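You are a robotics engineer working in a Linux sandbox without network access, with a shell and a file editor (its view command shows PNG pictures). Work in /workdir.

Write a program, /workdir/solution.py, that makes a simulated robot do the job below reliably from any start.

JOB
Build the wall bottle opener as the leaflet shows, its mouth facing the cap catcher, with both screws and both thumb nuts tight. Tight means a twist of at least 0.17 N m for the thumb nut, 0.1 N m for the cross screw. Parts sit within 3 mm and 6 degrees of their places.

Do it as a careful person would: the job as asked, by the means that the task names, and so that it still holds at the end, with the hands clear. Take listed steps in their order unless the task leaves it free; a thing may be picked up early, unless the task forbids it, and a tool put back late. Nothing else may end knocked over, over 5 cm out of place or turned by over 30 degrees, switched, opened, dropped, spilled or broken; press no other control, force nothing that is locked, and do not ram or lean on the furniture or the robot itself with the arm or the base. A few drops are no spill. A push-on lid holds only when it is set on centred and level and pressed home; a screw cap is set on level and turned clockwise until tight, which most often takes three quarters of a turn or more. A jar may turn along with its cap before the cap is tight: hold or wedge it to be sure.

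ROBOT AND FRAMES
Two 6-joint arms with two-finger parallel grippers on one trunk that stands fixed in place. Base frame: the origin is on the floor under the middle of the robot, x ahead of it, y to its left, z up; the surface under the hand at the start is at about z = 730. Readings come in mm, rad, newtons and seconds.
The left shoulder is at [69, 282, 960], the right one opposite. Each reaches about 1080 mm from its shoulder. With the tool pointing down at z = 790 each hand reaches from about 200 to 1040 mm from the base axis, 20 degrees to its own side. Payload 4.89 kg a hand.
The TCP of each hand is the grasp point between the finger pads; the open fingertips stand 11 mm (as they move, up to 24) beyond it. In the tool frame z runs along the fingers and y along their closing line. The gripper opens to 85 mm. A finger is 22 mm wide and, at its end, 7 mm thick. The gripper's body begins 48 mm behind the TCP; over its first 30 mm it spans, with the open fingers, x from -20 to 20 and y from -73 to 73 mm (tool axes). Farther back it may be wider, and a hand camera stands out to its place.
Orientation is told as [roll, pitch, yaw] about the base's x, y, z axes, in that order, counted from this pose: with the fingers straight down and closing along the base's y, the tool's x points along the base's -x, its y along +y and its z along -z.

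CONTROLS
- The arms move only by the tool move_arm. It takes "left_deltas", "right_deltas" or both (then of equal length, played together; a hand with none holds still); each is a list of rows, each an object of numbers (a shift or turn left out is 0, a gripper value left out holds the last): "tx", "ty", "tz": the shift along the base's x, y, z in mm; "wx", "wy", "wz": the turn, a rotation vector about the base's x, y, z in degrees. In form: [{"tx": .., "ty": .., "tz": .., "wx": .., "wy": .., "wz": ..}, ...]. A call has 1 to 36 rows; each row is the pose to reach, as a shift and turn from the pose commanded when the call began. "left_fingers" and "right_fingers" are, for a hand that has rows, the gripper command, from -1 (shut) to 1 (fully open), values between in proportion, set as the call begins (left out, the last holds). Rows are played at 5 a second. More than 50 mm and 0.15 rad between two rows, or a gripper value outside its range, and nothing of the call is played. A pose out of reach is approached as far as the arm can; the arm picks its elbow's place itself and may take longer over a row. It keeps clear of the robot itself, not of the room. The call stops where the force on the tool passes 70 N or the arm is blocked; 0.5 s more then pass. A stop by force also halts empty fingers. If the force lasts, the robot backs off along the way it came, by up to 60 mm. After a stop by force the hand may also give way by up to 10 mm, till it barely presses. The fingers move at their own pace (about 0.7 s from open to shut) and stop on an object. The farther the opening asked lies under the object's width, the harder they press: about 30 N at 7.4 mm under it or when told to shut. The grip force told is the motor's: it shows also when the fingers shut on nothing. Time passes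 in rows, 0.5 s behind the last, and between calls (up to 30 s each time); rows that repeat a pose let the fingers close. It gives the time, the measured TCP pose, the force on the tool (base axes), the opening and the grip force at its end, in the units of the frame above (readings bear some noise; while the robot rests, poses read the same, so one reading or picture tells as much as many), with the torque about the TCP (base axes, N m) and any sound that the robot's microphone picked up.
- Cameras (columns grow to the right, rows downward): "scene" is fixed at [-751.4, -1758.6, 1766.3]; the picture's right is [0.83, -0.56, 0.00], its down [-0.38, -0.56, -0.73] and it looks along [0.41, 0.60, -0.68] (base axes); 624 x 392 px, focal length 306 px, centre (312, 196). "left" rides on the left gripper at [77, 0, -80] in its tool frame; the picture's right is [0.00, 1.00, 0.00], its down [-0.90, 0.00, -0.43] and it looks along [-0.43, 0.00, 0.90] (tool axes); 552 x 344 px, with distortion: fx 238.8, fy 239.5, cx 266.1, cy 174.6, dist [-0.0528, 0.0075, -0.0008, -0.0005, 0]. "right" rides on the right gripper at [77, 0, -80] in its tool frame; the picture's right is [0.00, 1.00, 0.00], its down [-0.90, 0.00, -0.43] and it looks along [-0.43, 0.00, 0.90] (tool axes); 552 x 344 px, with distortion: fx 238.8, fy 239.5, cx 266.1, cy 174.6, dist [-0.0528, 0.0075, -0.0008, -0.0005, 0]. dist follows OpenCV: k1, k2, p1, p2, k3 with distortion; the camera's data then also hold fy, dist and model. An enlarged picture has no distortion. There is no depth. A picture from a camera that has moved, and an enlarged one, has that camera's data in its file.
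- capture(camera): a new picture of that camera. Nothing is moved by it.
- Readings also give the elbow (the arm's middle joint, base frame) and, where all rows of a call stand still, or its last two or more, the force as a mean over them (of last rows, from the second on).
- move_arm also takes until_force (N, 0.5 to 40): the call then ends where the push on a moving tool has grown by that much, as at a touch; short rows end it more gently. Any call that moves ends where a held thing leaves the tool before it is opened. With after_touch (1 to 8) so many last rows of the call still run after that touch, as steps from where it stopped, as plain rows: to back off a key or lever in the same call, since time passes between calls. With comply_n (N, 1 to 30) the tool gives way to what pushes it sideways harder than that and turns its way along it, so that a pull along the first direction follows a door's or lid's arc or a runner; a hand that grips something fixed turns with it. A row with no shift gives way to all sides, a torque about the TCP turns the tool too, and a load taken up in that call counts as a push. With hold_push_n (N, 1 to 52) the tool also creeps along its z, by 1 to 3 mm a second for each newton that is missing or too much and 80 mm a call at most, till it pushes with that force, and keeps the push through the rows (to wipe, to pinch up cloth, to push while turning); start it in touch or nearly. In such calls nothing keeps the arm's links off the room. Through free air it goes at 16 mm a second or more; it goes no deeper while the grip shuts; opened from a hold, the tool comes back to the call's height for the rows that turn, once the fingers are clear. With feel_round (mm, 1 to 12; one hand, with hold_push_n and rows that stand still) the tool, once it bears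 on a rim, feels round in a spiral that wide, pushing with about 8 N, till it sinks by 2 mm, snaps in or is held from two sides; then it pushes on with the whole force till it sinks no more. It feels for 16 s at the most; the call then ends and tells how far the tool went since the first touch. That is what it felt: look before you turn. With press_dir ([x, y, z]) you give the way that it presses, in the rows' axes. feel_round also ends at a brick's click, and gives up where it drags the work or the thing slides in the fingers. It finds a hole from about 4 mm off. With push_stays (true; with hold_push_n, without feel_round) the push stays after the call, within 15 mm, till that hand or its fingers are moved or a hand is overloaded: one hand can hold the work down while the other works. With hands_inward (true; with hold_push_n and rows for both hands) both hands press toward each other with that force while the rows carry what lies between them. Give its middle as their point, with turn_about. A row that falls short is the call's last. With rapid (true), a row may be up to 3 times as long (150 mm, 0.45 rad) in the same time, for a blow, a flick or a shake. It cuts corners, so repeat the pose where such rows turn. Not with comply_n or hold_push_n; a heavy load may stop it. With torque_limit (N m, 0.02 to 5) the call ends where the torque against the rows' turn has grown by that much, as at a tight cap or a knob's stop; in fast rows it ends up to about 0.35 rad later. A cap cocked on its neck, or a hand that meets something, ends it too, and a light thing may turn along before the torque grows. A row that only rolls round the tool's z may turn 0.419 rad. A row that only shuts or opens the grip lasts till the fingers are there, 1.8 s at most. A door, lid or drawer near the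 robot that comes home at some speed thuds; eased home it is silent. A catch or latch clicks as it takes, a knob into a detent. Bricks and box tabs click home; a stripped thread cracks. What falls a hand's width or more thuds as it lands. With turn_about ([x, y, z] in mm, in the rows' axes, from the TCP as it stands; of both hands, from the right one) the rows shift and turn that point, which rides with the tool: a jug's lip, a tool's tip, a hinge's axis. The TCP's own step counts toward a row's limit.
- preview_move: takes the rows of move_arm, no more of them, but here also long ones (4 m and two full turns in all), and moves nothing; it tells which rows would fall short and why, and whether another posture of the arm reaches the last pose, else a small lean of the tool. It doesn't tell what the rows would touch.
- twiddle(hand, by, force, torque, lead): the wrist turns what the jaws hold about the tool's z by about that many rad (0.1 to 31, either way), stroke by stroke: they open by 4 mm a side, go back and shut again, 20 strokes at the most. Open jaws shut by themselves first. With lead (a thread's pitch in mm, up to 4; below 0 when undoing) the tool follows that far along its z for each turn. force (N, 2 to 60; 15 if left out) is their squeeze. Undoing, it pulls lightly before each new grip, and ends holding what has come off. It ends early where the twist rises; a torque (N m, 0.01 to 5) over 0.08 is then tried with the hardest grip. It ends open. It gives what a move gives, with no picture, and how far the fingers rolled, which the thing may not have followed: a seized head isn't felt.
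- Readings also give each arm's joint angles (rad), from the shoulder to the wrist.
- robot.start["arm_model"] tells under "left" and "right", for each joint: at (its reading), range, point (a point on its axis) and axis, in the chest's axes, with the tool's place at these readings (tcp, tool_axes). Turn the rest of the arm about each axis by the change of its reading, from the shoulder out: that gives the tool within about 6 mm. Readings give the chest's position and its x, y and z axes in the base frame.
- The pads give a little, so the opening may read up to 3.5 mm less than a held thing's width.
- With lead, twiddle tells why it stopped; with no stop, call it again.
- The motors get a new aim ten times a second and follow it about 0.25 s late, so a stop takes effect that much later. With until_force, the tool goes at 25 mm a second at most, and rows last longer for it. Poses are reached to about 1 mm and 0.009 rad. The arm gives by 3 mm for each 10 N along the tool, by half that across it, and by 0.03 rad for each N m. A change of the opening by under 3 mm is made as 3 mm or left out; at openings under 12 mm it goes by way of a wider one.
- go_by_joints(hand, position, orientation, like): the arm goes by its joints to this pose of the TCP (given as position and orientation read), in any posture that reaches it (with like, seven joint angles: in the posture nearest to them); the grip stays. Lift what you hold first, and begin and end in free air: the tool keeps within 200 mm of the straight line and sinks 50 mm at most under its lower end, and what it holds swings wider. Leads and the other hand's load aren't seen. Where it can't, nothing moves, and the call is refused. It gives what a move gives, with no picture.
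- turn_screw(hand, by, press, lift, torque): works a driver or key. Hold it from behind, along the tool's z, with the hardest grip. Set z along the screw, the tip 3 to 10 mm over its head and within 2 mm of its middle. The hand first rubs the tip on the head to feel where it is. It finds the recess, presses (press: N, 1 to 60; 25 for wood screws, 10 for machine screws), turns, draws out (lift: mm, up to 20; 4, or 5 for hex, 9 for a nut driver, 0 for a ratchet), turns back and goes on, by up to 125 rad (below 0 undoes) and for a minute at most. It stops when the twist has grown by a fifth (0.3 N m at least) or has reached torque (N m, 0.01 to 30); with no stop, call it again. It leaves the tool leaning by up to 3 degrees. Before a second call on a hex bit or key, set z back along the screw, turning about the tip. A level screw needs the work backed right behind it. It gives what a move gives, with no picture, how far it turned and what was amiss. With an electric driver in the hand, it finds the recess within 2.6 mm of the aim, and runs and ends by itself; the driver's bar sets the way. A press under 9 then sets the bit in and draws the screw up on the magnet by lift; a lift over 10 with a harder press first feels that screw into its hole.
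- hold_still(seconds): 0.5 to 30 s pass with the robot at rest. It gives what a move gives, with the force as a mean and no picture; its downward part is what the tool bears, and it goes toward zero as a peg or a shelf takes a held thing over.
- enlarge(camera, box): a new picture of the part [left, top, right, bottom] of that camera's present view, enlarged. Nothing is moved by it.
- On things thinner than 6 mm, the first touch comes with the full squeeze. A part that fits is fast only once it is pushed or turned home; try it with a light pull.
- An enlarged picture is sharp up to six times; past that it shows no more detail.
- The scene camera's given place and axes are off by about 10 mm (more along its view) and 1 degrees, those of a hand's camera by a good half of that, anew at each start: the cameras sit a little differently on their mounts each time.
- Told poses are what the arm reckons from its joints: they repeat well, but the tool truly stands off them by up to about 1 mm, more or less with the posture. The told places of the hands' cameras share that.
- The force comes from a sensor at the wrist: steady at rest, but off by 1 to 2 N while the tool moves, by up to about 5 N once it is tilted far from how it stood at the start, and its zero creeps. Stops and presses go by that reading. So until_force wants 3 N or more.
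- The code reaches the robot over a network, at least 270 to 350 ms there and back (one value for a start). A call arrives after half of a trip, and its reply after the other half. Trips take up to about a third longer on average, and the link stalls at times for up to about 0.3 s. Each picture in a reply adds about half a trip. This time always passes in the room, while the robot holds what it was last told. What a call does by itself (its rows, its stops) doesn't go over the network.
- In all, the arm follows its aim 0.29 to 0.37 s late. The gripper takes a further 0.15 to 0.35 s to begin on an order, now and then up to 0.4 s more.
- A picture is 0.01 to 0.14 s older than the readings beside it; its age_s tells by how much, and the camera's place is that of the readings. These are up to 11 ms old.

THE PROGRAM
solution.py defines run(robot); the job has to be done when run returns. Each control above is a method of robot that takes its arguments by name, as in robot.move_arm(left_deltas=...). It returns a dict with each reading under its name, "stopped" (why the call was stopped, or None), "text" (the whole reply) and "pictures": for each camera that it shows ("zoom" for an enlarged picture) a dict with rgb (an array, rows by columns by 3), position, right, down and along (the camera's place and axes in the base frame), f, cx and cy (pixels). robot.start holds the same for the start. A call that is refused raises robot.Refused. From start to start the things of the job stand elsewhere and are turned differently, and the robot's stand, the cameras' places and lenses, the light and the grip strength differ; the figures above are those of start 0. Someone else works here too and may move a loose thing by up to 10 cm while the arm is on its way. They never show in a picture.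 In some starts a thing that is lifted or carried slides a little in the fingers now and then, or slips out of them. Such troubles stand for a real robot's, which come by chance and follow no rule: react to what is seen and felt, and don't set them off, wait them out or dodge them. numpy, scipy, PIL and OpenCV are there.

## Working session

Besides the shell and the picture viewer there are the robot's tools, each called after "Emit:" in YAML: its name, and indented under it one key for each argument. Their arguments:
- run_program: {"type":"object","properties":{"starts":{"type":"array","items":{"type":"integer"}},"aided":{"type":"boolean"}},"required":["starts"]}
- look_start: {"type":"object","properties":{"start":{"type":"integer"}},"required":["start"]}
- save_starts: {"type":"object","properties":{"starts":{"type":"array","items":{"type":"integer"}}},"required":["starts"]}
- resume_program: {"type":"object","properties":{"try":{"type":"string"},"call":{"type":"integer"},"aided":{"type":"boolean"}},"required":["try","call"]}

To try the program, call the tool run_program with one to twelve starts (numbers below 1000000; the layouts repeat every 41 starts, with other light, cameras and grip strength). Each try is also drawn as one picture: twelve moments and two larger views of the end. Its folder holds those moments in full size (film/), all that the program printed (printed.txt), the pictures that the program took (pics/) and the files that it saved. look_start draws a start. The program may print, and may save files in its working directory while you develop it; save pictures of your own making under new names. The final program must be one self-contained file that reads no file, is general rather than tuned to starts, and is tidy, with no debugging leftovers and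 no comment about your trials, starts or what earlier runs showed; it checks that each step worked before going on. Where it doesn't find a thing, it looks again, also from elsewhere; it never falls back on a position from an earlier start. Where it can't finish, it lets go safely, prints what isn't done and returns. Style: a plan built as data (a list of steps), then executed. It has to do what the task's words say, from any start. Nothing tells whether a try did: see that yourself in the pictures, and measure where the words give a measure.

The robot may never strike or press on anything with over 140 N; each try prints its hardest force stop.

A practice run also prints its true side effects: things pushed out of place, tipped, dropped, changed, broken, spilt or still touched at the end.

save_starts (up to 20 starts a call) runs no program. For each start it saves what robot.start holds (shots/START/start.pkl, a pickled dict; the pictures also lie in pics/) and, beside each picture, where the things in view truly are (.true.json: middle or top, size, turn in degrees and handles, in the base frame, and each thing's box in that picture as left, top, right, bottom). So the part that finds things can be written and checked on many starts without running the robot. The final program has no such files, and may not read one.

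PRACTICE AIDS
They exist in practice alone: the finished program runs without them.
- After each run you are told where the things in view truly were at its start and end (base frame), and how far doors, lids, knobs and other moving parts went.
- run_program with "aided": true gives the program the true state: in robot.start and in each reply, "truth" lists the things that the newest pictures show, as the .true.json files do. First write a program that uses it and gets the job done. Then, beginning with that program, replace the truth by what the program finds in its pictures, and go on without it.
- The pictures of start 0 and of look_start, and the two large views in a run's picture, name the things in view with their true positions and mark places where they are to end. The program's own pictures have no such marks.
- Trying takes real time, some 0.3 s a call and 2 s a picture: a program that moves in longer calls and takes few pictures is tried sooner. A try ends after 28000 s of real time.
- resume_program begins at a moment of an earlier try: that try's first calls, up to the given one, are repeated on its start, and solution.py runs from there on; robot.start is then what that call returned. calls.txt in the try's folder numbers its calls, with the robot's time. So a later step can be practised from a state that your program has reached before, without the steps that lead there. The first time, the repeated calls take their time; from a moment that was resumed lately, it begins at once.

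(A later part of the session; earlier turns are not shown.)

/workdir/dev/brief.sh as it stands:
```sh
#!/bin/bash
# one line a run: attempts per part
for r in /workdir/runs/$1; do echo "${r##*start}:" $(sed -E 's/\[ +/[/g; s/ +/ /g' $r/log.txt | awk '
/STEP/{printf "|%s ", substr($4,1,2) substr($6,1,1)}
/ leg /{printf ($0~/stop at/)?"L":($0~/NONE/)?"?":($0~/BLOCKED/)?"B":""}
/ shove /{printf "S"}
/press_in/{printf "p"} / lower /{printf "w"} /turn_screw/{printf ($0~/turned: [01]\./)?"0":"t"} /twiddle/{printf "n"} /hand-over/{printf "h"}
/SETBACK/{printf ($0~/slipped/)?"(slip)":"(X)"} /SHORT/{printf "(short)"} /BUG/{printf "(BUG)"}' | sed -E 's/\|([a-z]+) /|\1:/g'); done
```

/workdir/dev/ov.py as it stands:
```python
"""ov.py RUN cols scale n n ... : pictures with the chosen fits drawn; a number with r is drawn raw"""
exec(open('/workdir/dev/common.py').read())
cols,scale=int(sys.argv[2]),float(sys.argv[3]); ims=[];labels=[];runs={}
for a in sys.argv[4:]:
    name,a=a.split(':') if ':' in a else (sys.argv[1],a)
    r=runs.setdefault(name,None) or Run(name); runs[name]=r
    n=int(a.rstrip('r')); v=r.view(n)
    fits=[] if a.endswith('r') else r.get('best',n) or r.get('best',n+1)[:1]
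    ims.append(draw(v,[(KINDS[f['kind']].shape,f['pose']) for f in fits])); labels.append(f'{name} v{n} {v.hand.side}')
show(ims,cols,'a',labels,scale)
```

Emit:
run_program:
  starts: [130,131,132,133,134,135,136,137,138,139,140,141]

```text
start 130: the program ran to its end; ended at 1711 s after 570 calls; force stops 0; side effects: none; picture: runs/028_start130/film.png
truly, at the start (base frame, mm): oak backboard middle [657.0, -33.0, 771.0], turned 4.0 degrees; notched catcher side middle [775.0, -220.0, 766.0], turned -85.0 degrees; notched catcher side middle [779.0, -268.0, 766.0], turned -85.0 degrees; catcher bottom middle [783.0, -316.0, 762.0], turned -85.0 degrees; front slat middle [861.0, -398.0, 736.0], turned -85.0 degrees; front slat middle [639.0, -269.0, 736.0], turned -27.0 degrees; cast opener middle [731.0, 140.0, 746.0], turned -112.0 degrees; thumb nut middle [784.0, 211.0, 737.0], turned 163.0 degrees; thumb nut middle [898.0, -290.0, 737.0], turned -20.0 degrees; cross screw middle [664.0, 62.0, 734.0], turned -86.0 degrees; cross screw middle [610.0, 126.0, 734.0], turned 163.0 degrees; panel rack middle [779.0, -268.0, 743.0], turned -85.0 degrees; cross screwdriver middle [723.0, 334.0, 745.0], turned 3.0 degrees
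truly, at the end (base frame, mm): oak backboard middle [654.0, -31.0, 771.0], turned 5.0 degrees; notched catcher side middle [751.0, -74.0, 772.0], turned -85.0 degrees; notched catcher side middle [741.0, 29.0, 772.0], turned -85.0 degrees; catcher bottom middle [784.0, -18.0, 768.0], turned 5.0 degrees; front slat middle [772.0, -20.0, 800.0], turned 6.0 degrees; front slat middle [720.0, -24.0, 800.0], turned 5.0 degrees; cast opener middle [580.0, -37.0, 763.0], turned 5.0 degrees; thumb nut middle [720.0, -24.0, 813.0], turned -34.0 degrees; thumb nut middle [772.0, -20.0, 813.0], turned -180.0 degrees; cross screw middle [577.0, -7.0, 748.0], turned -110.0 degrees; cross screw middle [583.0, -68.0, 748.0], turned -56.0 degrees; backing square middle [663.0, 590.0, 736.0], turned -90.0 degrees; maple bottle opener middle [623.0, -815.0, 741.0], turned -90.0 degrees; opener blank middle [718.0, 508.0, 741.0], turned 0.0 degrees; heel block middle [748.0, 590.0, 743.0], turned -90.0 degrees
Could not set the first screw in its hole: the fingers missed the screw.
Could not drive the first screw tight: the screwdriver slipped out of the fingers.
Could not drive the first screw tight: the screwdriver is not where it was seen.
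The bottle opener is built.

start 131: the program ran to its end; ended at 1753 s after 569 calls; force stops 0; side effects: none; picture: runs/028_start131/film.png
truly, at the start (base frame, mm): oak backboard middle [728.0, -100.0, 771.0], turned 84.0 degrees; notched catcher side middle [698.0, -319.0, 766.0], turned -83.0 degrees; notched catcher side middle [704.0, -367.0, 766.0], turned -83.0 degrees; catcher bottom middle [709.0, -414.0, 762.0], turned -83.0 degrees; front slat middle [576.0, -258.0, 736.0], turned -13.0 degrees; front slat middle [849.0, -443.0, 736.0], turned 97.0 degrees; cast opener middle [629.0, 145.0, 746.0], turned -154.0 degrees; thumb nut middle [617.0, -259.0, 737.0], turned 98.0 degrees; thumb nut middle [567.0, 19.0, 737.0], turned -131.0 degrees; cross screw middle [900.0, 123.0, 734.0], turned -137.0 degrees; cross screwdriver middle [780.0, 176.0, 745.0], turned -39.0 degrees; panel rack middle [704.0, -367.0, 743.0], turned -83.0 degrees; opener blank middle [668.0, 408.0, 741.0], turned 0.0 degrees; backing square middle [613.0, 490.0, 736.0], turned -90.0 degrees; screw block middle [863.0, 30.0, 741.0], turned -90.0 degrees; heel block middle [698.0, 490.0, 743.0], turned -90.0 degrees
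truly, at the end (base frame, mm): oak backboard middle [724.0, -104.0, 771.0], turned 85.0 degrees; notched catcher side middle [784.0, -17.0, 772.0], turned -5.0 degrees; notched catcher side middle [681.0, -8.0, 772.0], turned -5.0 degrees; catcher bottom middle [737.0, 26.0, 768.0], turned -95.0 degrees; front slat middle [730.0, -38.0, 800.0], turned 85.0 degrees; front slat middle [735.0, 14.0, 800.0], turned 85.0 degrees; cast opener middle [717.0, -178.0, 763.0], turned 85.0 degrees; thumb nut middle [735.0, 14.0, 813.0], turned -61.0 degrees; thumb nut middle [730.0, -38.0, 813.0], turned 45.0 degrees; cross screw middle [686.0, -176.0, 748.0], turned -41.0 degrees; cross screw middle [748.0, -181.0, 748.0], turned 154.0 degrees; backing square middle [613.0, 490.0, 736.0], turned -90.0 degrees; jig base middle [678.0, 700.0, 771.0], turned -90.0 degrees; heel block middle [698.0, 490.0, 743.0], turned -90.0 degrees; opener blank middle [668.0, 408.0, 741.0], turned 0.0 degrees; maple bottle opener middle [573.0, -915.0, 741.0], turned -90.0 degrees
Could not lay the second slat over its stud: the fingers missed the slat.
The bottle opener is built.

start 132: the program ran to its end; ended at 2804 s after 1041 calls; force stops 0; side effects: none; picture: runs/028_start132/film.png
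truly, at the start (base frame, mm): oak backboard middle [614.0, 72.0, 771.0], turned 170.0 degrees; notched catcher side middle [688.0, -117.0, 766.0], turned -66.0 degrees; notched catcher side middle [707.0, -161.0, 766.0], turned -66.0 degrees; catcher bottom middle [727.0, -205.0, 762.0], turned -66.0 degrees; front slat middle [760.0, -280.0, 736.0], turned -90.0 degrees; front slat middle [858.0, -375.0, 736.0], turned -154.0 degrees; cast opener middle [731.0, 236.0, 746.0], turned 39.0 degrees; thumb nut middle [870.0, -365.0, 749.0], turned -71.0 degrees; thumb nut middle [583.0, -140.0, 737.0], turned -28.0 degrees; cross screw middle [606.0, 314.0, 734.0], turned -178.0 degrees; cross screw middle [875.0, -139.0, 734.0], turned -124.0 degrees; panel rack middle [707.0, -161.0, 743.0], turned -66.0 degrees; cross screwdriver middle [766.0, 351.0, 745.0], turned 3.0 degrees; screw block middle [863.0, 130.0, 741.0], turned -90.0 degrees; nut board middle [863.0, -30.0, 743.0], turned -90.0 degrees
truly, at the end (base frame, mm): oak backboard middle [603.0, 27.0, 771.0], turned -169.0 degrees; notched catcher side middle [500.0, 60.0, 775.0], turned -79.0 degrees; notched catcher side middle [522.0, -41.0, 775.0], turned -79.0 degrees; catcher bottom middle [399.0, -65.0, 735.0], turned -178.0 degrees; front slat middle [508.0, 157.0, 736.0], turned -89.0 degrees; front slat middle [487.0, 6.0, 804.0], turned 12.0 degrees; cast opener middle [676.0, 42.0, 763.0], turned -169.0 degrees; thumb nut middle [538.0, 15.0, 813.0], turned 30.0 degrees; thumb nut middle [487.0, 5.0, 818.0], turned 16.0 degrees; cross screw middle [670.0, 72.0, 748.0], turned -78.0 degrees; backing square middle [613.0, 590.0, 736.0], turned -90.0 degrees; maple bottle opener middle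 [573.0, -815.0, 741.0], turned -90.0 degrees; opener blank middle [668.0, 508.0, 741.0], turned 0.0 degrees; heel block middle [698.0, 590.0, 743.0], turned -90.0 degrees; jig base middle [678.0, 800.0, 771.0], turned -90.0 degrees; walnut bottle opener middle [573.0, -895.0, 741.0], turned -90.0 degrees
Could not drive the first screw tight: the screwdriver has twisted in the fingers.
Could not drive the first screw tight: the screwdriver slipped out of the fingers.
Could not lay the second slat over its stud: the slat slipped out of the fingers.
Could not lay the second slat over its stud: the left hand fell short by 14 mm (None).
Could not lay the second slat over its stud: the fingers missed the slat.
Could not lay the second slat over its stud: the fingers missed the slat.
Could not lay the second slat over its stud: the slat would not go in.
Could not lay the second slat over its stud: the slat would not go in.
Could not lay the second slat over its stud: the slat would not go in.
Could not lay the second slat over its stud: the slat would not go in.
Could not lay the second slat over its stud: the slat would not go in.
Could not lay the second slat over its stud: the slat slipped out of the fingers.
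Could not run the second thumb nut tight: the thumb nut slipped out of the fingers.
The bottle opener is built.

start 133: the program ran to its end; ended at 1697 s after 519 calls; force stops 0; side effects: none; picture: runs/028_start133/film.png
truly, at the start (base frame, mm): oak backboard middle [653.0, -2.0, 771.0], turned 13.0 degrees; notched catcher side middle [675.0, -180.0, 766.0], turned -116.0 degrees; notched catcher side middle [654.0, -223.0, 766.0], turned -116.0 degrees; catcher bottom middle [632.0, -266.0, 762.0], turned -116.0 degrees; front slat middle [929.0, -305.0, 736.0], turned -47.0 degrees; front slat middle [563.0, -400.0, 736.0], turned -121.0 degrees; cast opener middle [728.0, 211.0, 746.0], turned -140.0 degrees; thumb nut middle [691.0, 128.0, 737.0], turned -17.0 degrees; thumb nut middle [775.0, -181.0, 737.0], turned 115.0 degrees; cross screw middle [797.0, 227.0, 734.0], turned 81.0 degrees; panel rack middle [654.0, -223.0, 743.0], turned -116.0 degrees; cross screwdriver middle [634.0, 329.0, 745.0], turned 4.0 degrees
truly, at the end (base frame, mm): oak backboard middle [654.0, 0.0, 771.0], turned 14.0 degrees; notched catcher side middle [731.0, 73.0, 772.0], turned -76.0 degrees; notched catcher side middle [756.0, -28.0, 772.0], turned -76.0 degrees; catcher bottom middle [780.0, 31.0, 768.0], turned -166.0 degrees; front slat middle [768.0, 29.0, 800.0], turned 14.0 degrees; front slat middle [718.0, 16.0, 800.0], turned 14.0 degrees; cast opener middle [580.0, -17.0, 763.0], turned 14.0 degrees; thumb nut middle [718.0, 16.0, 813.0], turned 139.0 degrees; thumb nut middle [768.0, 29.0, 813.0], turned -60.0 degrees; cross screw middle [588.0, -48.0, 748.0], turned 57.0 degrees; backing square middle [613.0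, 590.0, 736.0], turned -90.0 degrees; maple bottle opener middle [573.0, -815.0, 741.0], turned -90.0 degrees; opener blank middle [668.0, 508.0, 741.0], turned 0.0 degrees; heel block middle [698.0, 590.0, 743.0], turned -90.0 degrees; jig base middle [678.0, 800.0, 771.0], turned -90.0 degrees; walnut bottle opener middle [573.0, -895.0, 741.0], turned -90.0 degrees
The bottle opener is built.

start 134: the program ran to its end; ended at 1583 s after 494 calls; force stops 0; side effects: none; picture: runs/028_start134/film.png
truly, at the start (base frame, mm): oak backboard middle [626.0, 44.0, 771.0], turned -176.0 degrees; notched catcher side middle [691.0, -210.0, 766.0], turned -108.0 degrees; notched catcher side middle [676.0, -256.0, 766.0], turned -108.0 degrees; catcher bottom middle [661.0, -302.0, 762.0], turned -108.0 degrees; front slat middle [807.0, -141.0, 736.0], turned -90.0 degrees; front slat middle [863.0, -291.0, 736.0], turned 14.0 degrees; cast opener middle [775.0, 268.0, 746.0], turned -79.0 degrees; thumb nut middle [841.0, 116.0, 737.0], turned 160.0 degrees; thumb nut middle [633.0, -81.0, 737.0], turned 98.0 degrees; cross screw middle [951.0, -101.0, 734.0], turned -177.0 degrees; cross screw middle [641.0, 354.0, 734.0], turned 117.0 degrees; panel rack middle [676.0, -256.0, 743.0], turned -108.0 degrees; cross screwdriver middle [827.0, 411.0, 745.0], turned -10.0 degrees; opener blank middle [718.0, 558.0, 741.0], turned 0.0 degrees; backing square middle [663.0, 640.0, 736.0], turned -90.0 degrees; heel block middle [748.0, 640.0, 743.0], turned -90.0 degrees
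truly, at the end (base frame, mm): oak backboard middle [625.0, 44.0, 771.0], turned -176.0 degrees; notched catcher side middle [537.0, -14.0, 772.0], turned -86.0 degrees; notched catcher side middle [530.0, 90.0, 772.0], turned -86.0 degrees; catcher bottom middle [496.0, 35.0, 768.0], turned 4.0 degrees; front slat middle [559.0, 39.0, 800.0], turned 4.0 degrees; front slat middle [508.0, 36.0, 800.0], turned -175.0 degrees; cast opener middle [700.0, 50.0, 763.0], turned -176.0 degrees; thumb nut middle [508.0, 36.0, 813.0], turned 4.0 degrees; thumb nut middle [560.0, 40.0, 813.0], turned -72.0 degrees; cross screw middle [702.0, 19.0, 748.0], turned 46.0 degrees; cross screw middle [698.0, 81.0, 748.0], turned -96.0 degrees; backing square middle [663.0, 640.0, 736.0], turned -90.0 degrees; maple bottle opener middle [623.0, -765.0, 741.0], turned -90.0 degrees; opener blank middle [718.0, 558.0, 741.0], turned 0.0 degrees; walnut bottle opener middle [623.0, -845.0, 741.0], turned -90.0 degrees; heel block middle [748.0, 640.0, 743.0], turned -90.0 degrees
The bottle opener is built.

start 135: the program ran to its end; ended at 1621 s after 516 calls; force stops 0; side effects: none; picture: runs/028_start135/film.png
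truly, at the start (base frame, mm): oak backboard middle [612.0, 10.0, 771.0], turned -6.0 degrees; notched catcher side middle [703.0, -216.0, 766.0], turned -93.0 degrees; notched catcher side middle [700.0, -264.0, 766.0], turned -93.0 degrees; catcher bottom middle [697.0, -312.0, 762.0], turned -93.0 degrees; front slat middle [838.0, -210.0, 736.0], turned 134.0 degrees; front slat middle [589.0, -157.0, 736.0], turned 175.0 degrees; cast opener middle [708.0, 153.0, 746.0], turned -83.0 degrees; thumb nut middle [860.0, -341.0, 737.0], turned -47.0 degrees; thumb nut middle [830.0, -233.0, 749.0], turned -128.0 degrees; cross screw middle [756.0, -149.0, 734.0], turned -14.0 degrees; cross screw middle [573.0, 196.0, 734.0], turned -73.0 degrees; panel rack middle [700.0, -264.0, 743.0], turned -93.0 degrees; cross screwdriver middle [827.0, 273.0, 745.0], turned 3.0 degrees; screw block middle [863.0, 130.0, 741.0], turned -90.0 degrees
truly, at the end (base frame, mm): oak backboard middle [612.0, 14.0, 771.0], turned -5.0 degrees; notched catcher side middle [708.0, 58.0, 772.0], turned -95.0 degrees; notched catcher side middle [700.0, -46.0, 772.0], turned -95.0 degrees; catcher bottom middle [742.0, 3.0, 768.0], turned -5.0 degrees; front slat middle [730.0, 4.0, 800.0], turned 176.0 degrees; front slat middle [678.0, 8.0, 800.0], turned 176.0 degrees; cast opener middle [537.0, 20.0, 763.0], turned -5.0 degrees; thumb nut middle [730.0, 4.0, 813.0], turned 153.0 degrees; thumb nut middle [678.0, 8.0, 813.0], turned 75.0 degrees; cross screw middle [540.0, 51.0, 748.0], turned -99.0 degrees; cross screw middle [535.0, -11.0, 748.0], turned 60.0 degrees; backing square middle [613.0, 590.0, 736.0], turned -90.0 degrees; maple bottle opener middle [573.0,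 -815.0, 741.0], turned -90.0 degrees; opener blank middle [668.0, 508.0, 741.0], turned 0.0 degrees; heel block middle [698.0, 590.0, 743.0], turned -90.0 degrees; jig base middle [678.0, 800.0, 771.0], turned -90.0 degrees
The bottle opener is built.

start 136: the program ran to its end; ended at 1660 s after 521 calls; force stops 0; side effects: none; picture: runs/028_start136/film.png
truly, at the start (base frame, mm): oak backboard middle [577.0, -139.0, 771.0], turned -171.0 degrees; notched catcher side middle [645.0, -286.0, 766.0], turned -104.0 degrees; notched catcher side middle [633.0, -333.0, 766.0], turned -104.0 degrees; catcher bottom middle [621.0, -380.0, 762.0], turned -104.0 degrees; front slat middle [839.0, -297.0, 736.0], turned 54.0 degrees; front slat middle [867.0, -419.0, 736.0], turned 63.0 degrees; cast opener middle [657.0, 178.0, 746.0], turned 61.0 degrees; thumb nut middle [829.0, -183.0, 737.0], turned 23.0 degrees; thumb nut middle [744.0, 201.0, 737.0], turned -57.0 degrees; cross screw middle [914.0, 131.0, 734.0], turned -58.0 degrees; cross screw middle [676.0, 101.0, 734.0], turned 28.0 degrees; panel rack middle [633.0, -333.0, 743.0], turned -104.0 degrees; nut board middle [863.0, -80.0, 743.0], turned -90.0 degrees; cross screwdriver middle [737.0, 313.0, 745.0], turned -32.0 degrees
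truly, at the end (base frame, mm): oak backboard middle [572.0, -140.0, 771.0], turned -170.0 degrees; notched catcher side middle [490.0, -206.0, 772.0], turned -80.0 degrees; notched catcher side middle [473.0, -103.0, 772.0], turned -81.0 degrees; catcher bottom middle [444.0, -161.0, 768.0], turned 10.0 degrees; front slat middle [507.0, -151.0, 800.0], turned -170.0 degrees; front slat middle [456.0, -159.0, 800.0], turned -170.0 degrees; cast opener middle [646.0, -128.0, 763.0], turned -170.0 degrees; thumb nut middle [456.0, -159.0, 813.0], turned 65.0 degrees; thumb nut middle [507.0, -151.0, 813.0], turned 90.0 degrees; cross screw middle [651.0, -158.0, 748.0], turned 50.0 degrees; cross screw middle [641.0, -97.0, 748.0], turned -112.0 degrees; backing square middle [613.0, 540.0, 736.0], turned -90.0 degrees; heel block middle [698.0, 540.0, 743.0], turned -90.0 degrees; opener blank middle [668.0, 458.0, 741.0], turned 0.0 degrees; jig base middle [678.0, 750.0, 771.0], turned -90.0 degrees; maple bottle opener middle [573.0, -865.0, 741.0], turned -90.0 degrees
Could not lay the first slat over its stud: the fingers missed the slat.
The bottle opener is built.

start 137: the program ran to its end; ended at 2182 s after 722 calls; force stops 0; side effects: none; picture: runs/028_start137/film.png
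truly, at the start (base frame, mm): oak backboard middle [806.0, -97.0, 771.0], turned -177.0 degrees; notched catcher side middle [774.0, -263.0, 766.0], turned -80.0 degrees; notched catcher side middle [782.0, -310.0, 766.0], turned -80.0 degrees; catcher bottom middle [791.0, -357.0, 762.0], turned -80.0 degrees; front slat middle [941.0, -253.0, 736.0], turned 105.0 degrees; front slat middle [956.0, -476.0, 736.0], turned 47.0 degrees; cast opener middle [696.0, 104.0, 746.0], turned 161.0 degrees; thumb nut middle [914.0, 86.0, 737.0], turned -108.0 degrees; thumb nut middle [1038.0, -183.0, 737.0], turned 161.0 degrees; cross screw middle [977.0, 168.0, 734.0], turned 108.0 degrees
truly, at the end (base frame, mm): oak backboard middle [796.0, -123.0, 771.0], turned 177.0 degrees; notched catcher side middle [706.0, -67.0, 772.0], turned -93.0 degrees; notched catcher side middle [701.0, -171.0, 772.0], turned -93.0 degrees; catcher bottom middle [666.0, -117.0, 768.0], turned -3.0 degrees; front slat middle [729.0, -120.0, 800.0], turned 178.0 degrees; front slat middle [677.0, -118.0, 800.0], turned 177.0 degrees; cast opener middle [870.0, -127.0, 763.0], turned 177.0 degrees; thumb nut middle [730.0, -120.0, 813.0], turned 0.0 degrees; thumb nut middle [678.0, -118.0, 813.0], turned -68.0 degrees
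Could not run the first thumb nut tight: the thumb nut slipped out of the fingers.
Could not run the first thumb nut tight: the thumb nut is not where it was seen.
Could not run the first thumb nut tight: the thumb nut slipped out of the fingers.
Could not run the second thumb nut tight: the thumb nut slipped out of the fingers.
Could not run the second thumb nut tight: the thumb nut is not where it was seen.
The bottle opener is built.

start 138: the program ran to its end; ended at 1865 s after 637 calls; force stops 0; side effects: none; picture: runs/028_start138/film.png
truly, at the start (base frame, mm): oak backboard middle [688.0, 16.0, 771.0], turned -5.0 degrees; notched catcher side middle [703.0, -220.0, 766.0], turned -68.0 degrees; notched catcher side middle [721.0, -265.0, 766.0], turned -68.0 degrees; catcher bottom middle [738.0, -309.0, 762.0], turned -68.0 degrees; front slat middle [810.0, -127.0, 736.0], turned 101.0 degrees; front slat middle [1001.0, -298.0, 736.0], turned -50.0 degrees; cast opener middle [805.0, 249.0, 746.0], turned -27.0 degrees; thumb nut middle [944.0, -81.0, 737.0], turned -133.0 degrees; thumb nut middle [929.0, -195.0, 737.0], turned -178.0 degrees; cross screw middle [755.0, 160.0, 734.0], turned 136.0 degrees; cross screwdriver middle [750.0, 386.0, 745.0], turned 31.0 degrees; screw block middle [913.0, 180.0, 741.0], turned -90.0 degrees; panel rack middle [721.0, -265.0, 743.0], turned -68.0 degrees; opener blank middle [718.0, 558.0, 741.0], turned 0.0 degrees; nut board middle [913.0, 20.0, 743.0], turned -90.0 degrees
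truly, at the end (base frame, mm): oak backboard middle [691.0, 13.0, 771.0], turned -5.0 degrees; notched catcher side middle [778.0, -47.0, 772.0], turned -95.0 degrees; notched catcher side middle [787.0, 57.0, 772.0], turned -95.0 degrees; front slat middle [757.0, 7.0, 800.0], turned 175.0 degrees; front slat middle [809.0, 2.0, 800.0], turned -5.0 degrees; cast opener middle [616.0, 20.0, 763.0], turned -5.0 degrees; thumb nut middle [808.0, 3.0, 813.0], turned 114.0 degrees; thumb nut middle [757.0, 7.0, 813.0], turned 32.0 degrees; cross screw middle [613.0, -11.0, 748.0], turned 68.0 degrees; backing square middle [663.0, 640.0, 736.0], turned -90.0 degrees; maple bottle opener middle [623.0, -765.0, 741.0], turned -90.0 degrees; opener blank middle [718.0, 558.0, 741.0], turned 0.0 degrees; walnut bottle opener middle [623.0, -845.0, 741.0], turned -90.0 degrees; heel block middle [748.0, 640.0, 743.0], turned -90.0 degrees
Could not set the second screw in its hole: the fingers missed the screw.
The bottle opener is built.

start 139: the program ran to its end; ended at 1850 s after 607 calls; force stops 0; side effects: none; picture: runs/028_start139/film.png
truly, at the start (base frame, mm): oak backboard middle [764.0, 89.0, 771.0], turned -92.0 degrees; notched catcher side middle [596.0, -88.0, 766.0], turned -82.0 degrees; notched catcher side middle [602.0, -135.0, 766.0], turned -82.0 degrees; catcher bottom middle [609.0, -183.0, 762.0], turned -82.0 degrees; front slat middle [863.0, -102.0, 736.0], turned -92.0 degrees; front slat middle [950.0, -200.0, 736.0], turned 37.0 degrees; cast opener middle [575.0, 299.0, 746.0], turned -174.0 degrees; thumb nut middle [636.0, 105.0, 737.0], turned -8.0 degrees; thumb nut middle [884.0, 324.0, 737.0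], turned -34.0 degrees; cross screw middle [949.0, 288.0, 734.0], turned -53.0 degrees; cross screw middle [938.0, -10.0, 734.0], turned 94.0 degrees; panel rack middle [602.0, -135.0, 743.0], turned -82.0 degrees; cross screwdriver middle [780.0, 425.0, 745.0], turned -28.0 degrees; opener blank middle [718.0, 608.0, 741.0], turned 0.0 degrees; screw block middle [913.0, 230.0, 741.0], turned -90.0 degrees; backing square middle [663.0, 690.0, 736.0], turned -90.0 degrees
truly, at the end (base frame, mm): oak backboard middle [762.0, 88.0, 771.0], turned -93.0 degrees; notched catcher side middle [704.0, 0.0, 772.0], turned -3.0 degrees; notched catcher side middle [808.0, -6.0, 772.0], turned -3.0 degrees; catcher bottom middle [754.0, -41.0, 768.0], turned -93.0 degrees; front slat middle [758.0, 23.0, 800.0], turned -93.0 degrees; front slat middle [755.0, -29.0, 800.0], turned 87.0 degrees; cast opener middle [766.0, 163.0, 763.0], turned -93.0 degrees; thumb nut middle [758.0, 23.0, 813.0], turned 170.0 degrees; thumb nut middle [755.0, -29.0, 813.0], turned 158.0 degrees; cross screw middle [797.0, 161.0, 748.0], turned 175.0 degrees; maple bottle opener middle [623.0, -715.0, 741.0], turned -90.0 degrees; backing square middle [663.0, 690.0, 736.0], turned -90.0 degrees; walnut bottle opener middle [623.0, -795.0, 741.0], turned -90.0 degrees; opener blank middle [718.0, 608.0, 741.0], turned 0.0 degrees; heel block middle [748.0, 690.0, 743.0], turned -90.0 degrees
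Could not set the first screw in its hole: the fingers missed the screw.
Could not set the second screw in its hole: the fingers missed the screw.
Could not set the second screw in its hole: the fingers missed the screw.
The bottle opener is built.

start 140: the program ran to its end; ended at 2539 s after 937 calls; force stops 0; side effects: none; picture: runs/028_start140/film.png
truly, at the start (base frame, mm): oak backboard middle [817.0, -43.0, 771.0], turned -91.0 degrees; notched catcher side middle [736.0, -268.0, 766.0], turned -87.0 degrees; notched catcher side middle [739.0, -316.0, 766.0], turned -87.0 degrees; catcher bottom middle [741.0, -364.0, 762.0], turned -87.0 degrees; front slat middle [884.0, -426.0, 736.0], turned 144.0 degrees; front slat middle [926.0, -285.0, 736.0], turned -108.0 degrees; cast opener middle [1018.0, 207.0, 746.0], turned -130.0 degrees; thumb nut middle [708.0, 61.0, 737.0], turned 148.0 degrees; thumb nut middle [679.0, -49.0, 737.0], turned -138.0 degrees; cross screw middle [857.0, 208.0, 734.0], turned -139.0 degrees; cross screw middle [893.0, -227.0, 734.0], turned -46.0 degrees; panel rack middle [739.0, -316.0, 743.0], turned -87.0 degrees; cross screwdriver middle [744.0, 297.0, 745.0], turned 25.0 degrees
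truly, at the end (base frame, mm): oak backboard middle [831.0, -30.0, 771.0], turned -73.0 degrees; notched catcher side middle [808.0, -133.0, 772.0], turned 17.0 degrees; notched catcher side middle [907.0, -103.0, 772.0], turned 17.0 degrees; catcher bottom middle [869.0, -154.0, 768.0], turned -74.0 degrees; front slat middle [850.0, -93.0, 800.0], turned 107.0 degrees; front slat middle [865.0, -142.0, 800.0], turned -73.0 degrees; cast opener middle [810.0, 42.0, 763.0], turned -73.0 degrees; thumb nut middle [865.0, -143.0, 813.0], turned -10.0 degrees; thumb nut middle [850.0, -93.0, 813.0], turned 34.0 degrees; cross screw middle [780.0, 33.0, 748.0], turned -171.0 degrees; backing square middle [713.0, 540.0, 736.0], turned -90.0 degrees
Could not seat the opener in its pocket: the opener would not go in.
Could not set the first screw in its hole: the fingers missed the screw.
Could not set the first screw in its hole: the fingers missed the screw.
Could not stand the bottom panel in its groove: the bottom panel sits badly in the fingers.
Could not stand the bottom panel in its groove: the bottom panel would not go in.
The bottle opener is built.

start 141: the program ran to its end; ended at 1561 s after 499 calls; force stops 0; side effects: none; picture: runs/028_start141/film.png
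truly, at the start (base frame, mm): oak backboard middle [700.0, -27.0, 771.0], turned -94.0 degrees; notched catcher side middle [750.0, -225.0, 766.0], turned -71.0 degrees; notched catcher side middle [765.0, -270.0, 766.0], turned -71.0 degrees; catcher bottom middle [780.0, -316.0, 762.0], turned -71.0 degrees; front slat middle [781.0, -418.0, 736.0], turned 107.0 degrees; front slat middle [925.0, -343.0, 736.0], turned -179.0 degrees; cast opener middle [823.0, 228.0, 746.0], turned 4.0 degrees; thumb nut middle [883.0, -295.0, 737.0], turned -157.0 degrees; thumb nut middle [873.0, -244.0, 737.0], turned 60.0 degrees; cross screw middle [666.0, 172.0, 734.0], turned 123.0 degrees; panel rack middle [765.0, -270.0, 743.0], turned -71.0 degrees
truly, at the end (base frame, mm): oak backboard middle [699.0, -33.0, 771.0], turned -95.0 degrees; notched catcher side middle [640.0, -121.0, 772.0], turned -5.0 degrees; notched catcher side middle [743.0, -129.0, 772.0], turned -5.0 degrees; catcher bottom middle [689.0, -163.0, 768.0], turned -95.0 degrees; front slat middle [694.0, -99.0, 800.0], turned 85.0 degrees; front slat middle [689.0, -151.0, 800.0], turned -94.0 degrees; cast opener middle [705.0, 42.0, 763.0], turned -95.0 degrees; thumb nut middle [689.0, -151.0, 813.0], turned 52.0 degrees; thumb nut middle [694.0, -99.0, 813.0], turned -100.0 degrees; cross screw middle [675.0, 44.0, 748.0], turned -49.0 degrees; backing square middle [713.0, 590.0, 736.0], turned -90.0 degrees; maple bottle opener middle [673.0, -815.0, 741.0], turned -90.0 degrees
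The bottle opener is built.
```

```bash
cd /workdir; dev/brief.sh '028_*'; cat dev/lg.sh; grep -n STEP runs/028_start132/log.txt
```

```text
130: |lot:|seo:pppp|sef:L(X)|sef:w|ses:w|drf:(slip)|drf:(X)|drf:httt|drs:ttt|pus:h|stf:p|sts:p|stb:pp|laf:w|las:w|ruf:nnn|rus:nnn
131: |lot:|seo:p|sef:Lw|ses:Lw|drf:httt|drs:ttt|pus:h|stf:ppppp|sts:ppppp|stb:pppp|laf:w|las:(X)|las:ww|ruf:nnn|rus:nnn
132: |lot:|seo:pppp|sef:Lw|ses:Lw|drf:(X)|drf:(slip)|drf:httt|drs:ttt|pus:h|stf:p|sts:p|stb:pp|laf:w|las:Bwwww(slip)|las:(short)(X)|las:(X)|las:(X)|las:wwwwwwwwwwww(X)|las:wwwwwwwwwwww(X)|las:wwwwwwwwwwww(X)|las:wwwwwwwwwwww(X)|las:wwwwwwwwwwww(X)|las:(slip)|las:|ruf:nnn|rus:(slip)|rus:n
133: |lot:|seo:pp|sef:Lw|ses:Lw|drf:httt|drs:ttt|pus:h|stf:p|sts:p|stb:pp|laf:w|las:w|ruf:nnn|rus:nnn
134: |lot:|seo:p|sef:w|ses:Lw|drf:httt|drs:ttt|pus:h|stf:p|sts:p|stb:pp|laf:ww|las:ww|ruf:nnn|rus:nnn
135: |lot:|seo:p|sef:w|ses:Lw|drf:httt|drs:ttt|pus:h|stf:p|sts:p|stb:pp|laf:ww|las:Bww|ruf:nnn|rus:nnn
136: |lot:|seo:p|sef:Lw|ses:Lw|drf:httt|drs:ttt|pus:h|stf:pp|sts:p|stb:pp|laf:(X)|laf:ww|las:w|ruf:nnn|rus:nnn
137: |lot:|seo:p|sef:Lww|ses:Lw|drf:SShttt|drs:ttt|pus:h|stf:p|sts:p|stb:ppppp|laf:w|las:ww|ruf:L(slip)|ruf:(X)|ruf:(slip)|ruf:Lnnn|rus:L(slip)|rus:(X)|rus:nnn
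138: |lot:|seo:p|sef:LLw|ses:?S?SL(X)|ses:Lw|drf:httt|drs:ttt|pus:h|stf:pppppppppp|sts:pp|stb:pp|laf:ww|las:Lw|ruf:nnn|rus:Lnn
139: |lot:|seo:p|sef:L(X)|sef:?SLw|ses:?SL(X)|ses:L(X)|ses:Lw|drf:Lhttt|drs:ttt|pus:h|stf:p|sts:pp|stb:pp|laf:ww|las:ww|ruf:nnn|rus:nn
140: |lot:|seo:Lppppppppppppppppppppp(X)|seo:pppp|sef:L(X)|sef:(X)|sef:w|ses:SSLw|drf:Lhttt|drs:ttt|pus:h|stf:pppp|sts:p|stb:(X)|stb:pppppppppppppppppppppp(X)|stb:ppppppppppppp|laf:ww|las:ww|ruf:nnn|rus:nn
141: |lot:|seo:p|sef:Lw|ses:Lw|drf:httt|drs:ttt|pus:h|stf:p|sts:p|stb:pp|laf:ww|las:w|ruf:nnn|rus:nnn
#!/bin/bash
# lg.sh RUN from to [width] : log lines between two times
awk -v a=$2 -v b=$3 '{t=substr($1,2)+0} t>=a && t<=b' /workdir/runs/$1/log.txt | grep -v "  survey" | sed -E 's/ scores \[.*//; s/\[ +/[/g; s/ +/ /g; s/ \]/]/g' | cut -c1-${4:-170}
1:[0s v0] STEP look over the table cpu 0
22:[98s v22] STEP seat the opener in its pocket cpu 18
44:[189s v37] STEP set the first screw in its hole cpu 23
64:[274s v51] STEP set the second screw in its hole cpu 31
84:[378s v65] STEP drive the first screw tight cpu 39
91:[403s v68] STEP drive the first screw tight cpu 41
94:[406s v68] STEP drive the first screw tight cpu 42
113:[646s v88] STEP drive the second screw tight cpu 50
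123:[862s v100] STEP put the screwdriver back cpu 55
128:[913s v104] STEP stand the first side panel in its groove cpu 58
143:[982s v115] STEP stand the second side panel in its groove cpu 63
158:[1050s v126] STEP stand the bottom panel in its groove cpu 68
177:[1125s v140] STEP lay the first slat over its stud cpu 76
192:[1198s v151] STEP lay the second slat over its stud cpu 82
218:[1328s v166] STEP lay the second slat over its stud cpu 91
225:[1427s v186] STEP lay the second slat over its stud cpu 100
235:[1562s v211] STEP lay the second slat over its stud cpu 112
241:[1594s v214] STEP lay the second slat over its stud cpu 115
273:[1793s v241] STEP lay the second slat over its stud cpu 134
301:[1934s v253] STEP lay the second slat over its stud cpu 143
329:[2075s v265] STEP lay the second slat over its stud cpu 151
357:[2216s v277] STEP lay the second slat over its stud cpu 160
385:[2356s v289] STEP lay the second slat over its stud cpu 168
394:[2399s v293] STEP lay the second slat over its stud cpu 171
396:[2427s v297] STEP run the first thumb nut tight cpu 174
413:[2647s v307] STEP run the second thumb nut tight cpu 184
422:[2686s v311] STEP run the second thumb nut tight cpu 188
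```

```bash
cd /workdir; dev/lg.sh 028_start132 1050 1800 220; dev/lg.sh 028_start132 2356 2900 200
```

```text
[1050s v126] board backboard support 0.79 1016 moved [-1.6 0.68 -0.25] 
[1050s v126] confirm side panel support 0.84 359 off [0.05 0.36 -0.14] [-0.16 -0.12 0.1] 
[1050s v126] STEP stand the bottom panel in its groove cpu 68
[1065s v128] recognised bottom panel right support 0.99 fill 0.68 at [728. -205. 762.] 
[1065s v128] leg bottom panel right grip 15 last lean 0
[1068s v129] last look bottom panel support 0.97 102 moved [0.26 0. -0.02] 
[1075s v129] grasp bottom panel right opening 10.1 of 10 force [0.06 0.14 0.48]
[1078s v129] weight bottom panel [-0.24 0.11 0.95]
[1079s v130] load bottom panel support 0.98 92 slid [0.01 -0.16 0.14] [-0.07 -0.05 -0.12] 
[1086s v131] board backboard support 0.83 486 moved [0.53 -0.53 0.77] 
[1086s v132] load bottom panel support 0.87 93 slid [0. 0.05 0.13] [-0.12 0.01 0.12] 
[1088s v133] board backboard support 0.92 466 moved [0.7 -0.13 -0.31] 
[1088s v134] load bottom panel support 0.92 93 slid [0.02 -0.01 0.03] [0.03 0.02 0.02] 
[1095s v135] load bottom panel support 0.92 89 slid [-0. -0.05 0.04] [0.1 -0.03 0.04] 
[1095s v135] press_in bottom panel 50.0 0 highest -2.05 at [0.12 0.38 37.79] force [0.2 -0.2 0.3]
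[1098s v136] board backboard support 0.78 650 moved [-0.36 -0.11 0.39] 
[1098s v137] load bottom panel support 0.99 69 slid [0.03 0.01 0.07] [-0.08 -0.22 -0.02] 
[1105s v138] load bottom panel support 0.98 54 slid [-0.06 0.07 -0.01] [0.03 -0.06 -0.03] 
[1105s v138] press_in bottom panel 6.0 0 highest -0.58 at [0.86 0.64 -0.74] force [-0.4 0.4 2.9]
[1125s v140] board backboard support 0.71 1009 moved [-0.14 1.23 -0.5] 
[1125s v140] confirm bottom panel support 0.85 225 off [-0.13 -0.41 -0.3] [0.01 -0.76 -0.1] 
[1125s v140] STEP lay the first slat over its stud cpu 76
[1146s v142] recognised slat right support 1.0 fill 0.82 at [761. -281. 736.] 
[1146s v142] leg slat right grip 0 last lean 0
[1149s v143] last look slat support 0.99 163 moved [-0.14 -0.1 -0.05] 
[1159s v143] grasp slat right opening 34.0 of 34 force [0.01 0.13 0.19]
[1161s v143] weight slat [-0.17 0.03 1.13]
[1163s v144] load slat support 1.0 126 slid [-0.2 -0.08 0.16] [0.04 0. -0.06] 
[1168s v145] board backboard support 0.67 870 moved [-0.53 -1.27 0.51] 
[1168s v146] load slat support 0.98 126 slid [0.01 0. 0.02] [0.06 -0.01 -0.] 
[1172s v147] board backboard support 0.64 858 moved [0.06 -0.25 -0.18] 
[1172s v148] load slat support 0.96 126 slid [0.01 -0.02 -0.] [0.04 0.01 -0.02] 
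[1179s v148] lower slat at [-0.17 -0.62 -0.5] force [0. 0. 1.]
[1179s v149] load slat support 0.96 111 slid [0. -0.01 -0.07] [0.01 0.25 0.03] 
[1198s v151] board backboard support 0.79 1477 moved [0.35 0.8 -0.04] 
[1198s v151] confirm slat support 0.93 355 off [0.36 0.57 0.15] [0.36 0.85 0.02] 
[1198s v151] STEP lay the second slat over its stud cpu 82
[1214s v153] recognised slat right support 0.96 fill 0.8 at [858. -376. 736.] 
[1214s v153] leg slat BLOCKED by thumb nut
[1225s v155] recognised thumb nut right support 0.78 fill 0.73 at [870. -366. 750.] 
[1225s v155] leg thumb nut right grip 0 last lean 0
[1228s v156] last look thumb nut support 0.74 220 moved [-0.68 -0.1 -0.03] 
[1236s v156] grasp thumb nut right opening 24.5 of 25 force [0.2 0.22 0.35]
[1238s v156] weight thumb nut [0.47 0.03 0.44]
[1240s v157] load thumb nut support 0.75 161 slid [-0.61 -0.13 -0.13] [0.19 1.01 0.] 
[1263s v159] recognised slat right support 0.99 fill 0.85 at [858. -376. 736.] 
[1263s v159] leg slat right grip 0 last lean 0
[1267s v160] last look slat support 0.98 163 moved [-0.09 0.09 -0.02] 
[1276s v160] grasp slat right opening 34.0 of 34 force [0.13 0.04 0.44]
[1278s v160] weight slat [0.15 0.02 1.18]
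[1280s v161] load slat support 0.97 126 slid [0.03 -0.02 0.1] [-0.01 -0. -0.04] 
[1286s v162] board backboard support 0.75 652 moved [-0.36 -0.54 0.21] 
[1286s v163] load slat support 0.98 135 slid [0.05 -0.06 4.97] [0.03 0.33 -0.09] 
[1288s v164] board backboard support 0.72 648 moved [0.17 -0.25 0.33] 
[1288s v165] load slat support 0.98 134 slid [0. 0.03 0.02] [0.05 -0.04 -0.02] 
[1294s v165] lower slat at [-0.16 -0.45 2.78] force [0.2 -0.1 -0.3]
[1303s v165] lower slat at [-1.82 0.35 2.58] force [3.2 -2.2 7.7]
[1310s v165] lower slat at [0.2 -0.47 2.49] force [0.4 0.4 1.3]
[1318s v165] lower slat at [-0.25 1.26 2.58] force [0. 0.4 1.2]
[1322s v166] board backboard support 0.42 697 moved [1.48 -0.09 -0.85] 
[1327s v166] CALL right {} stopped in row 9 (right hand): the held thing left the tool; the commanded pose is now the measured one [] at [467. -121.6 900.26]
[1328s v166] SETBACK Setback('the slat slipped out of the fingers') lose:205 < play:198 < follow:212 < cross:1365 < park:1338 < travel:1330 < look_at:1465 < recognise:1517 < inspect:1506 < sight:1983 < aim_at:1995 < lowe
[1328s v166] STEP lay the second slat over its stud cpu 91
[1348s v170] recognised slat right support 0.29 fill 0.64 at [494. -72. 736.] 
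[1402s v184] recognised slat right support 0.45 fill 0.88 at [487. -48. 747.] 
[1414s v186] recognised slat right support 0.46 fill 0.89 at [513. -42. 736.] 
[1414s v186] leg slat left grip 1 last lean 0
[1427s v186] SHORT left goal [513.27 -42.5 803.99] [0. -0. -1.] at [510.76 -44.61 817.42] force [-23.4 1.1 62.2] wrist [513.27 -42.5 1045.99] joints [0.58 0.59 0. 1.67 2.24 1.54 -0.7] every row is in reach
[1427s v186] SETBACK Setback('the left hand fell short by 14 mm (None)') follow:218 < cross:1365 < travel:1332 < take:1617 < fetch:1757 < pick:2102 < lay_slat:2156
[1427s v186] STEP lay the second slat over its stud cpu 100
[1447s v188] recognised slat right support 0.41 fill 0.9 at [497. -4. 747.] 
[1470s v192] recognised slat left support 0.43 fill 0.69 at [464. -7. 790.] 
[1481s v194] recognised slat left support 0.1 fill -0.32 at [611. 30. 757.] 
[1536s v208] recognised slat left support 0.33 fill 0.84 at [497. -6. 747.] 
[1548s v210] recognised slat left support 0.55 fill 0.45 at [521. 9. 807.] 
[1548s v210] leg slat left grip 2 last lean 0
[1552s v211] last look slat support 0.36 142 moved [1.42 -0.13 0.] 
[1560s v211] grasp slat left opening 0.0 of 34 force [-2.79 -0.45 5.47]
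[1562s v211] SETBACK Setback('the fingers missed the slat') grasp:1655 < take:1635 < fetch:1757 < pick:2102 < lay_slat:2156
[1562s v211] STEP lay the second slat over its stud cpu 112
[1573s v213] recognised slat left support 0.85 fill 0.53 at [528. 8. 807.] 
[1573s v213] leg slat right grip 3 last lean 0
[1584s v214] last look slat support 0.57 163 moved [1.09 -2.63 -0.02] 
[1592s v214] grasp slat right opening 0.0 of 34 force [-2.1 -0.53 5.46]
[1594s v214] SETBACK Setback('the fingers missed the slat') grasp:1655 < take:1635 < fetch:1757 < pick:2102 < lay_slat:2156
[1594s v214] STEP lay the second slat over its stud cpu 115
[1612s v216] recognised slat left support 0.96 fill 0.62 at [533. 10. 802.] 
[1612s v216] leg slat left grip 2 last lean 3
[1616s v217] last look slat support 0.92 118 moved [-0.61 -0.32 -0.15] 
[1624s v217] grasp slat left opening 34.0 of 34 force [-0.77 0.21 -0.24]
[1626s v217] weight slat [0.25 0.17 0.8]
[1627s v218] load slat support 0.98 106 slid [0.26 -0.63 0.03] [-0. 0.2 -0.1] 
[1630s v219] board backboard support 0.19 572 moved [-0.8 -12.29 -0.74] 
[1644s v221] recognised backboard right support 0.4 fill 0.34 at [603. 21. 771.] 
[1658s v225] recognised backboard right support 0.62 fill 0.17 at [598. 23. 771.] 
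[1683s v233] recognised backboard right support 0.62 fill 0.2 at [598. 23. 771.] 
[1696s v234] board backboard support 0.64 561 moved [-1.28 2.01 -0.05] 
[1696s v235] load slat support 1.0 118 slid [-0.26 -0.26 1.46] [0.01 -1.93 -0.57] 
[1700s v236] board backboard support 0.66 603 moved [1.76 0.04 -0.03] 
[1700s v237] load slat support 1.0 113 slid [0. -0.02 0.11] [0.01 -0.1 -0.03] 
[1705s v237] lower slat at [-0.49 -0.51 17.93] force [-1.1 0. -0.3]
[1713s v237] lower slat at [0.4 -0.62 17.5] force [-1.1 -0.4 0.7]
[1721s v237] lower slat at [0.27 -0.21 17.5] force [-1.8 0.5 1.]
[1729s v237] lower slat at [0.3 0.08 17.5] force [-1.6 0.1 0.9]
[1732s v238] board backboard support 0.67 600 moved [-1.01 -0.3 1.04] 
[1732s v239] load slat support 0.97 113 slid [-0.01 -0.06 -0.12] [0.02 0.14 -0.14] 
[1737s v239] lower slat at [-0.43 0.05 16.42] force [-1.6 -0.8 0.]
[1745s v239] lower slat at [-0.2 -0.49 16.26] force [-1.1 -0.1 0.5]
[1753s v239] lower slat at [-0.22 -0.35 16.26] force [-1.2 -0.4 0.3]
[1760s v239] lower slat at [-0.26 -0.25 16.16] force [-1.2 -0.3 0.4]
[1763s v240] board backboard support 0.65 585 moved [0.93 0.48 -0.97] 
[1763s v241] load slat support 1.0 112 slid [-0.01 -0.04 -0.07] [0.04 0.07 -0.05] 
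[1768s v241] lower slat at [-0.17 -0.42 17.7] force [-1.5 -0.5 0.2]
[1776s v241] lower slat at [0.84 -0.07 16.94] force [-1.7 -0.3 0.9]
[1784s v241] lower slat at [0.51 0.44 16.88] force [-1.4 -0.1 0.6]
[1792s v241] lower slat at [0.41 0.17 16.88] force [-1.5 -0.4 0.5]
[1793s v241] SETBACK Setback('the slat would not go in') lower:2085 < lay_slat:2158
[1793s v241] STEP lay the second slat over its stud cpu 134
[2356s v289] SETBACK Setback('the slat would not go in') lower:2085 < lay_slat:2158
[2356s v289] STEP lay the second slat over its stud cpu 168
[2378s v291] recognised slat left support 1.0 fill 0.73 at [520. 261. 736.] 
[2378s v291] leg slat left grip 0 last lean 0
[2381s v292] last look slat support 0.98 163 moved [0.03 -0.08 -0.08] 
[2390s v292] grasp slat left opening 34.0 of 34 force [-0.36 -0.21 0.48]
[2392s v292] weight slat [0.62 -0.56 0.58]
[2394s v293] load slat support 0.99 115 slid [-0.11 -0.49 0.16] [0. 0.14 -0.13] 
[2397s v293] CALL left {} stopped in row 10 (left hand): the held thing left the tool; the commanded pose is now the measured one [] at [497.56 74.69 862.22]
[2399s v293] SETBACK Setback('the slat slipped out of the fingers') lose:205 < play:198 < follow:212 < cross:1365 < travel:1332 < sight:1981 < aim_at:1995 < lower:2075 < lay_slat:2158
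[2399s v293] STEP lay the second slat over its stud cpu 171
[2427s v297] recognised slat right support 0.78 fill 0.91 at [488. 4. 800.] 
[2427s v297] STEP run the first thumb nut tight cpu 174
[2441s v299] recognised thumb nut right support 0.85 fill 0.68 at [500. -240. 737.] 
[2441s v299] leg thumb nut right grip 1 last lean 0
[2445s v300] last look thumb nut support 0.77 220 moved [0.04 -0.18 0.06] 
[2453s v300] grasp thumb nut right opening 24.8 of 25 force [0.03 -0.32 0.25]
[2456s v300] weight thumb nut [0.19 0.38 0.87]
[2457s v301] load thumb nut support 0.75 165 slid [0.04 -0.08 0.05] [0.21 0.3 -0.] 
[2461s v302] board backboard support 0.52 703 moved [-0.32 -0.93 0.28] 
[2461s v303] load thumb nut support 0.8 166 slid [0.01 -0.05 0.02] [0.18 0.16 -0.] 
[2465s v304] board backboard support 0.5 732 moved [0.39 -0.49 -0.08] 
[2465s v305] load thumb nut support 0.79 166 slid [0.01 -0.01 -0.01] [0.06 0.07 -0.] 
[2471s v305] nut at [0.14 -0.04 4.96] held [0.42 -0.19 28.09] 0.85
[2537s v305] twiddle 37.6 None | fingers rolled: 18.326 strokes: 7
[2601s v305] twiddle 37.6 None | fingers rolled: 15.708 strokes: 6
[2627s v305] twiddle 36.7 'the twist at the wrist rose to the torque asked for' | fingers rolled: 2.199 strokes: 3
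[2647s v307] board backboard support 0.28 1166 moved [-1.23 0.41 1.23] 
[2647s v307] confirm thumb nut support 0.52 434 off [-0.28 -0.28 -1.23] [1.29 -4.08 -0.] 
[2647s v307] STEP run the second thumb nut tight cpu 184
[2666s v309] recognised thumb nut right support 0.72 fill 0.69 at [584. -141. 738.] 
[2666s v309] leg thumb nut right grip 0 last lean 0
[2670s v310] last look thumb nut support 0.8 220 moved [-0.16 -0.14 0.04] 
[2678s v310] grasp thumb nut right opening 24.5 of 25 force [0.16 -0.26 0.45]
[2680s v310] weight thumb nut [0.4 0.16 1.1]
[2682s v311] load thumb nut support 0.74 159 slid [-0.07 -0.08 0.05] [0.23 0.29 -0.] 
[2684s v311] CALL right {} stopped in row 4 (right hand): the held thing left the tool; the commanded pose is now the measured one [] at [560. -104.7 832.76]
[2686s v311] SETBACK Setback('the thumb nut slipped out of the fingers') lose:205 < play:198 < follow:212 < cross:1365 < travel:1332 < sight:1981 < aim_at:1995 < offer_nut:2277 < fit_nut:2303
[2686s v311] STEP run the second thumb nut tight cpu 188
[2704s v315] recognised thumb nut right support 0.86 fill 0.69 at [577. -123. 738.] 
[2704s v315] leg thumb nut right grip 1 last lean 0
[2708s v316] last look thumb nut support 0.79 220 moved [-0.08 -0.06 -0.01] 
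[2716s v316] grasp thumb nut right opening 24.5 of 25 force [0.1 -0.22 0.23]
[2719s v316] weight thumb nut [0.26 -0.05 0.74]
[2720s v317] load thumb nut support 0.77 158 slid [-0.16 -0.05 0.01] [0.25 0.17 -0.] 
[2724s v318] board backboard support 0.48 637 moved [-0.55 0.26 0.02] 
[2724s v319] load thumb nut support 0.82 159 slid [-0.02 -0.04 0.05] [0.25 0.12 -0.] 
[2728s v320] board backboard support 0.45 582 moved [0.2 -0.07 -0.06] 
[2728s v321] load thumb nut support 0.8 159 slid [-0.03 -0.02 0.03] [0.2 0.04 -0.] 
[2734s v321] nut at [0.34 -0.29 5.15] held [-0.23 -0.21 27.85] 0.8
[2775s v321] twiddle 37.6 'the twist at the wrist rose to the torque asked for' | fingers rolled: 4.66 strokes: 6
[2795s v323] board backboard support 0.28 860 moved [-1.22 3.79 0.41] 
[2795s v323] confirm thumb nut support 0.53 434 off [-0.62 -0.13 2.85] [-2.29 -0.09 0.] 
[2804s v323] END cpu 200
```

```bash
cd /workdir; python3 dev/ov.py 028_start132 3 0.9 161 162 163 164 165 166 167 168 169 170 185 186; ls pics/a.png
```

```text
pics/a.png
```

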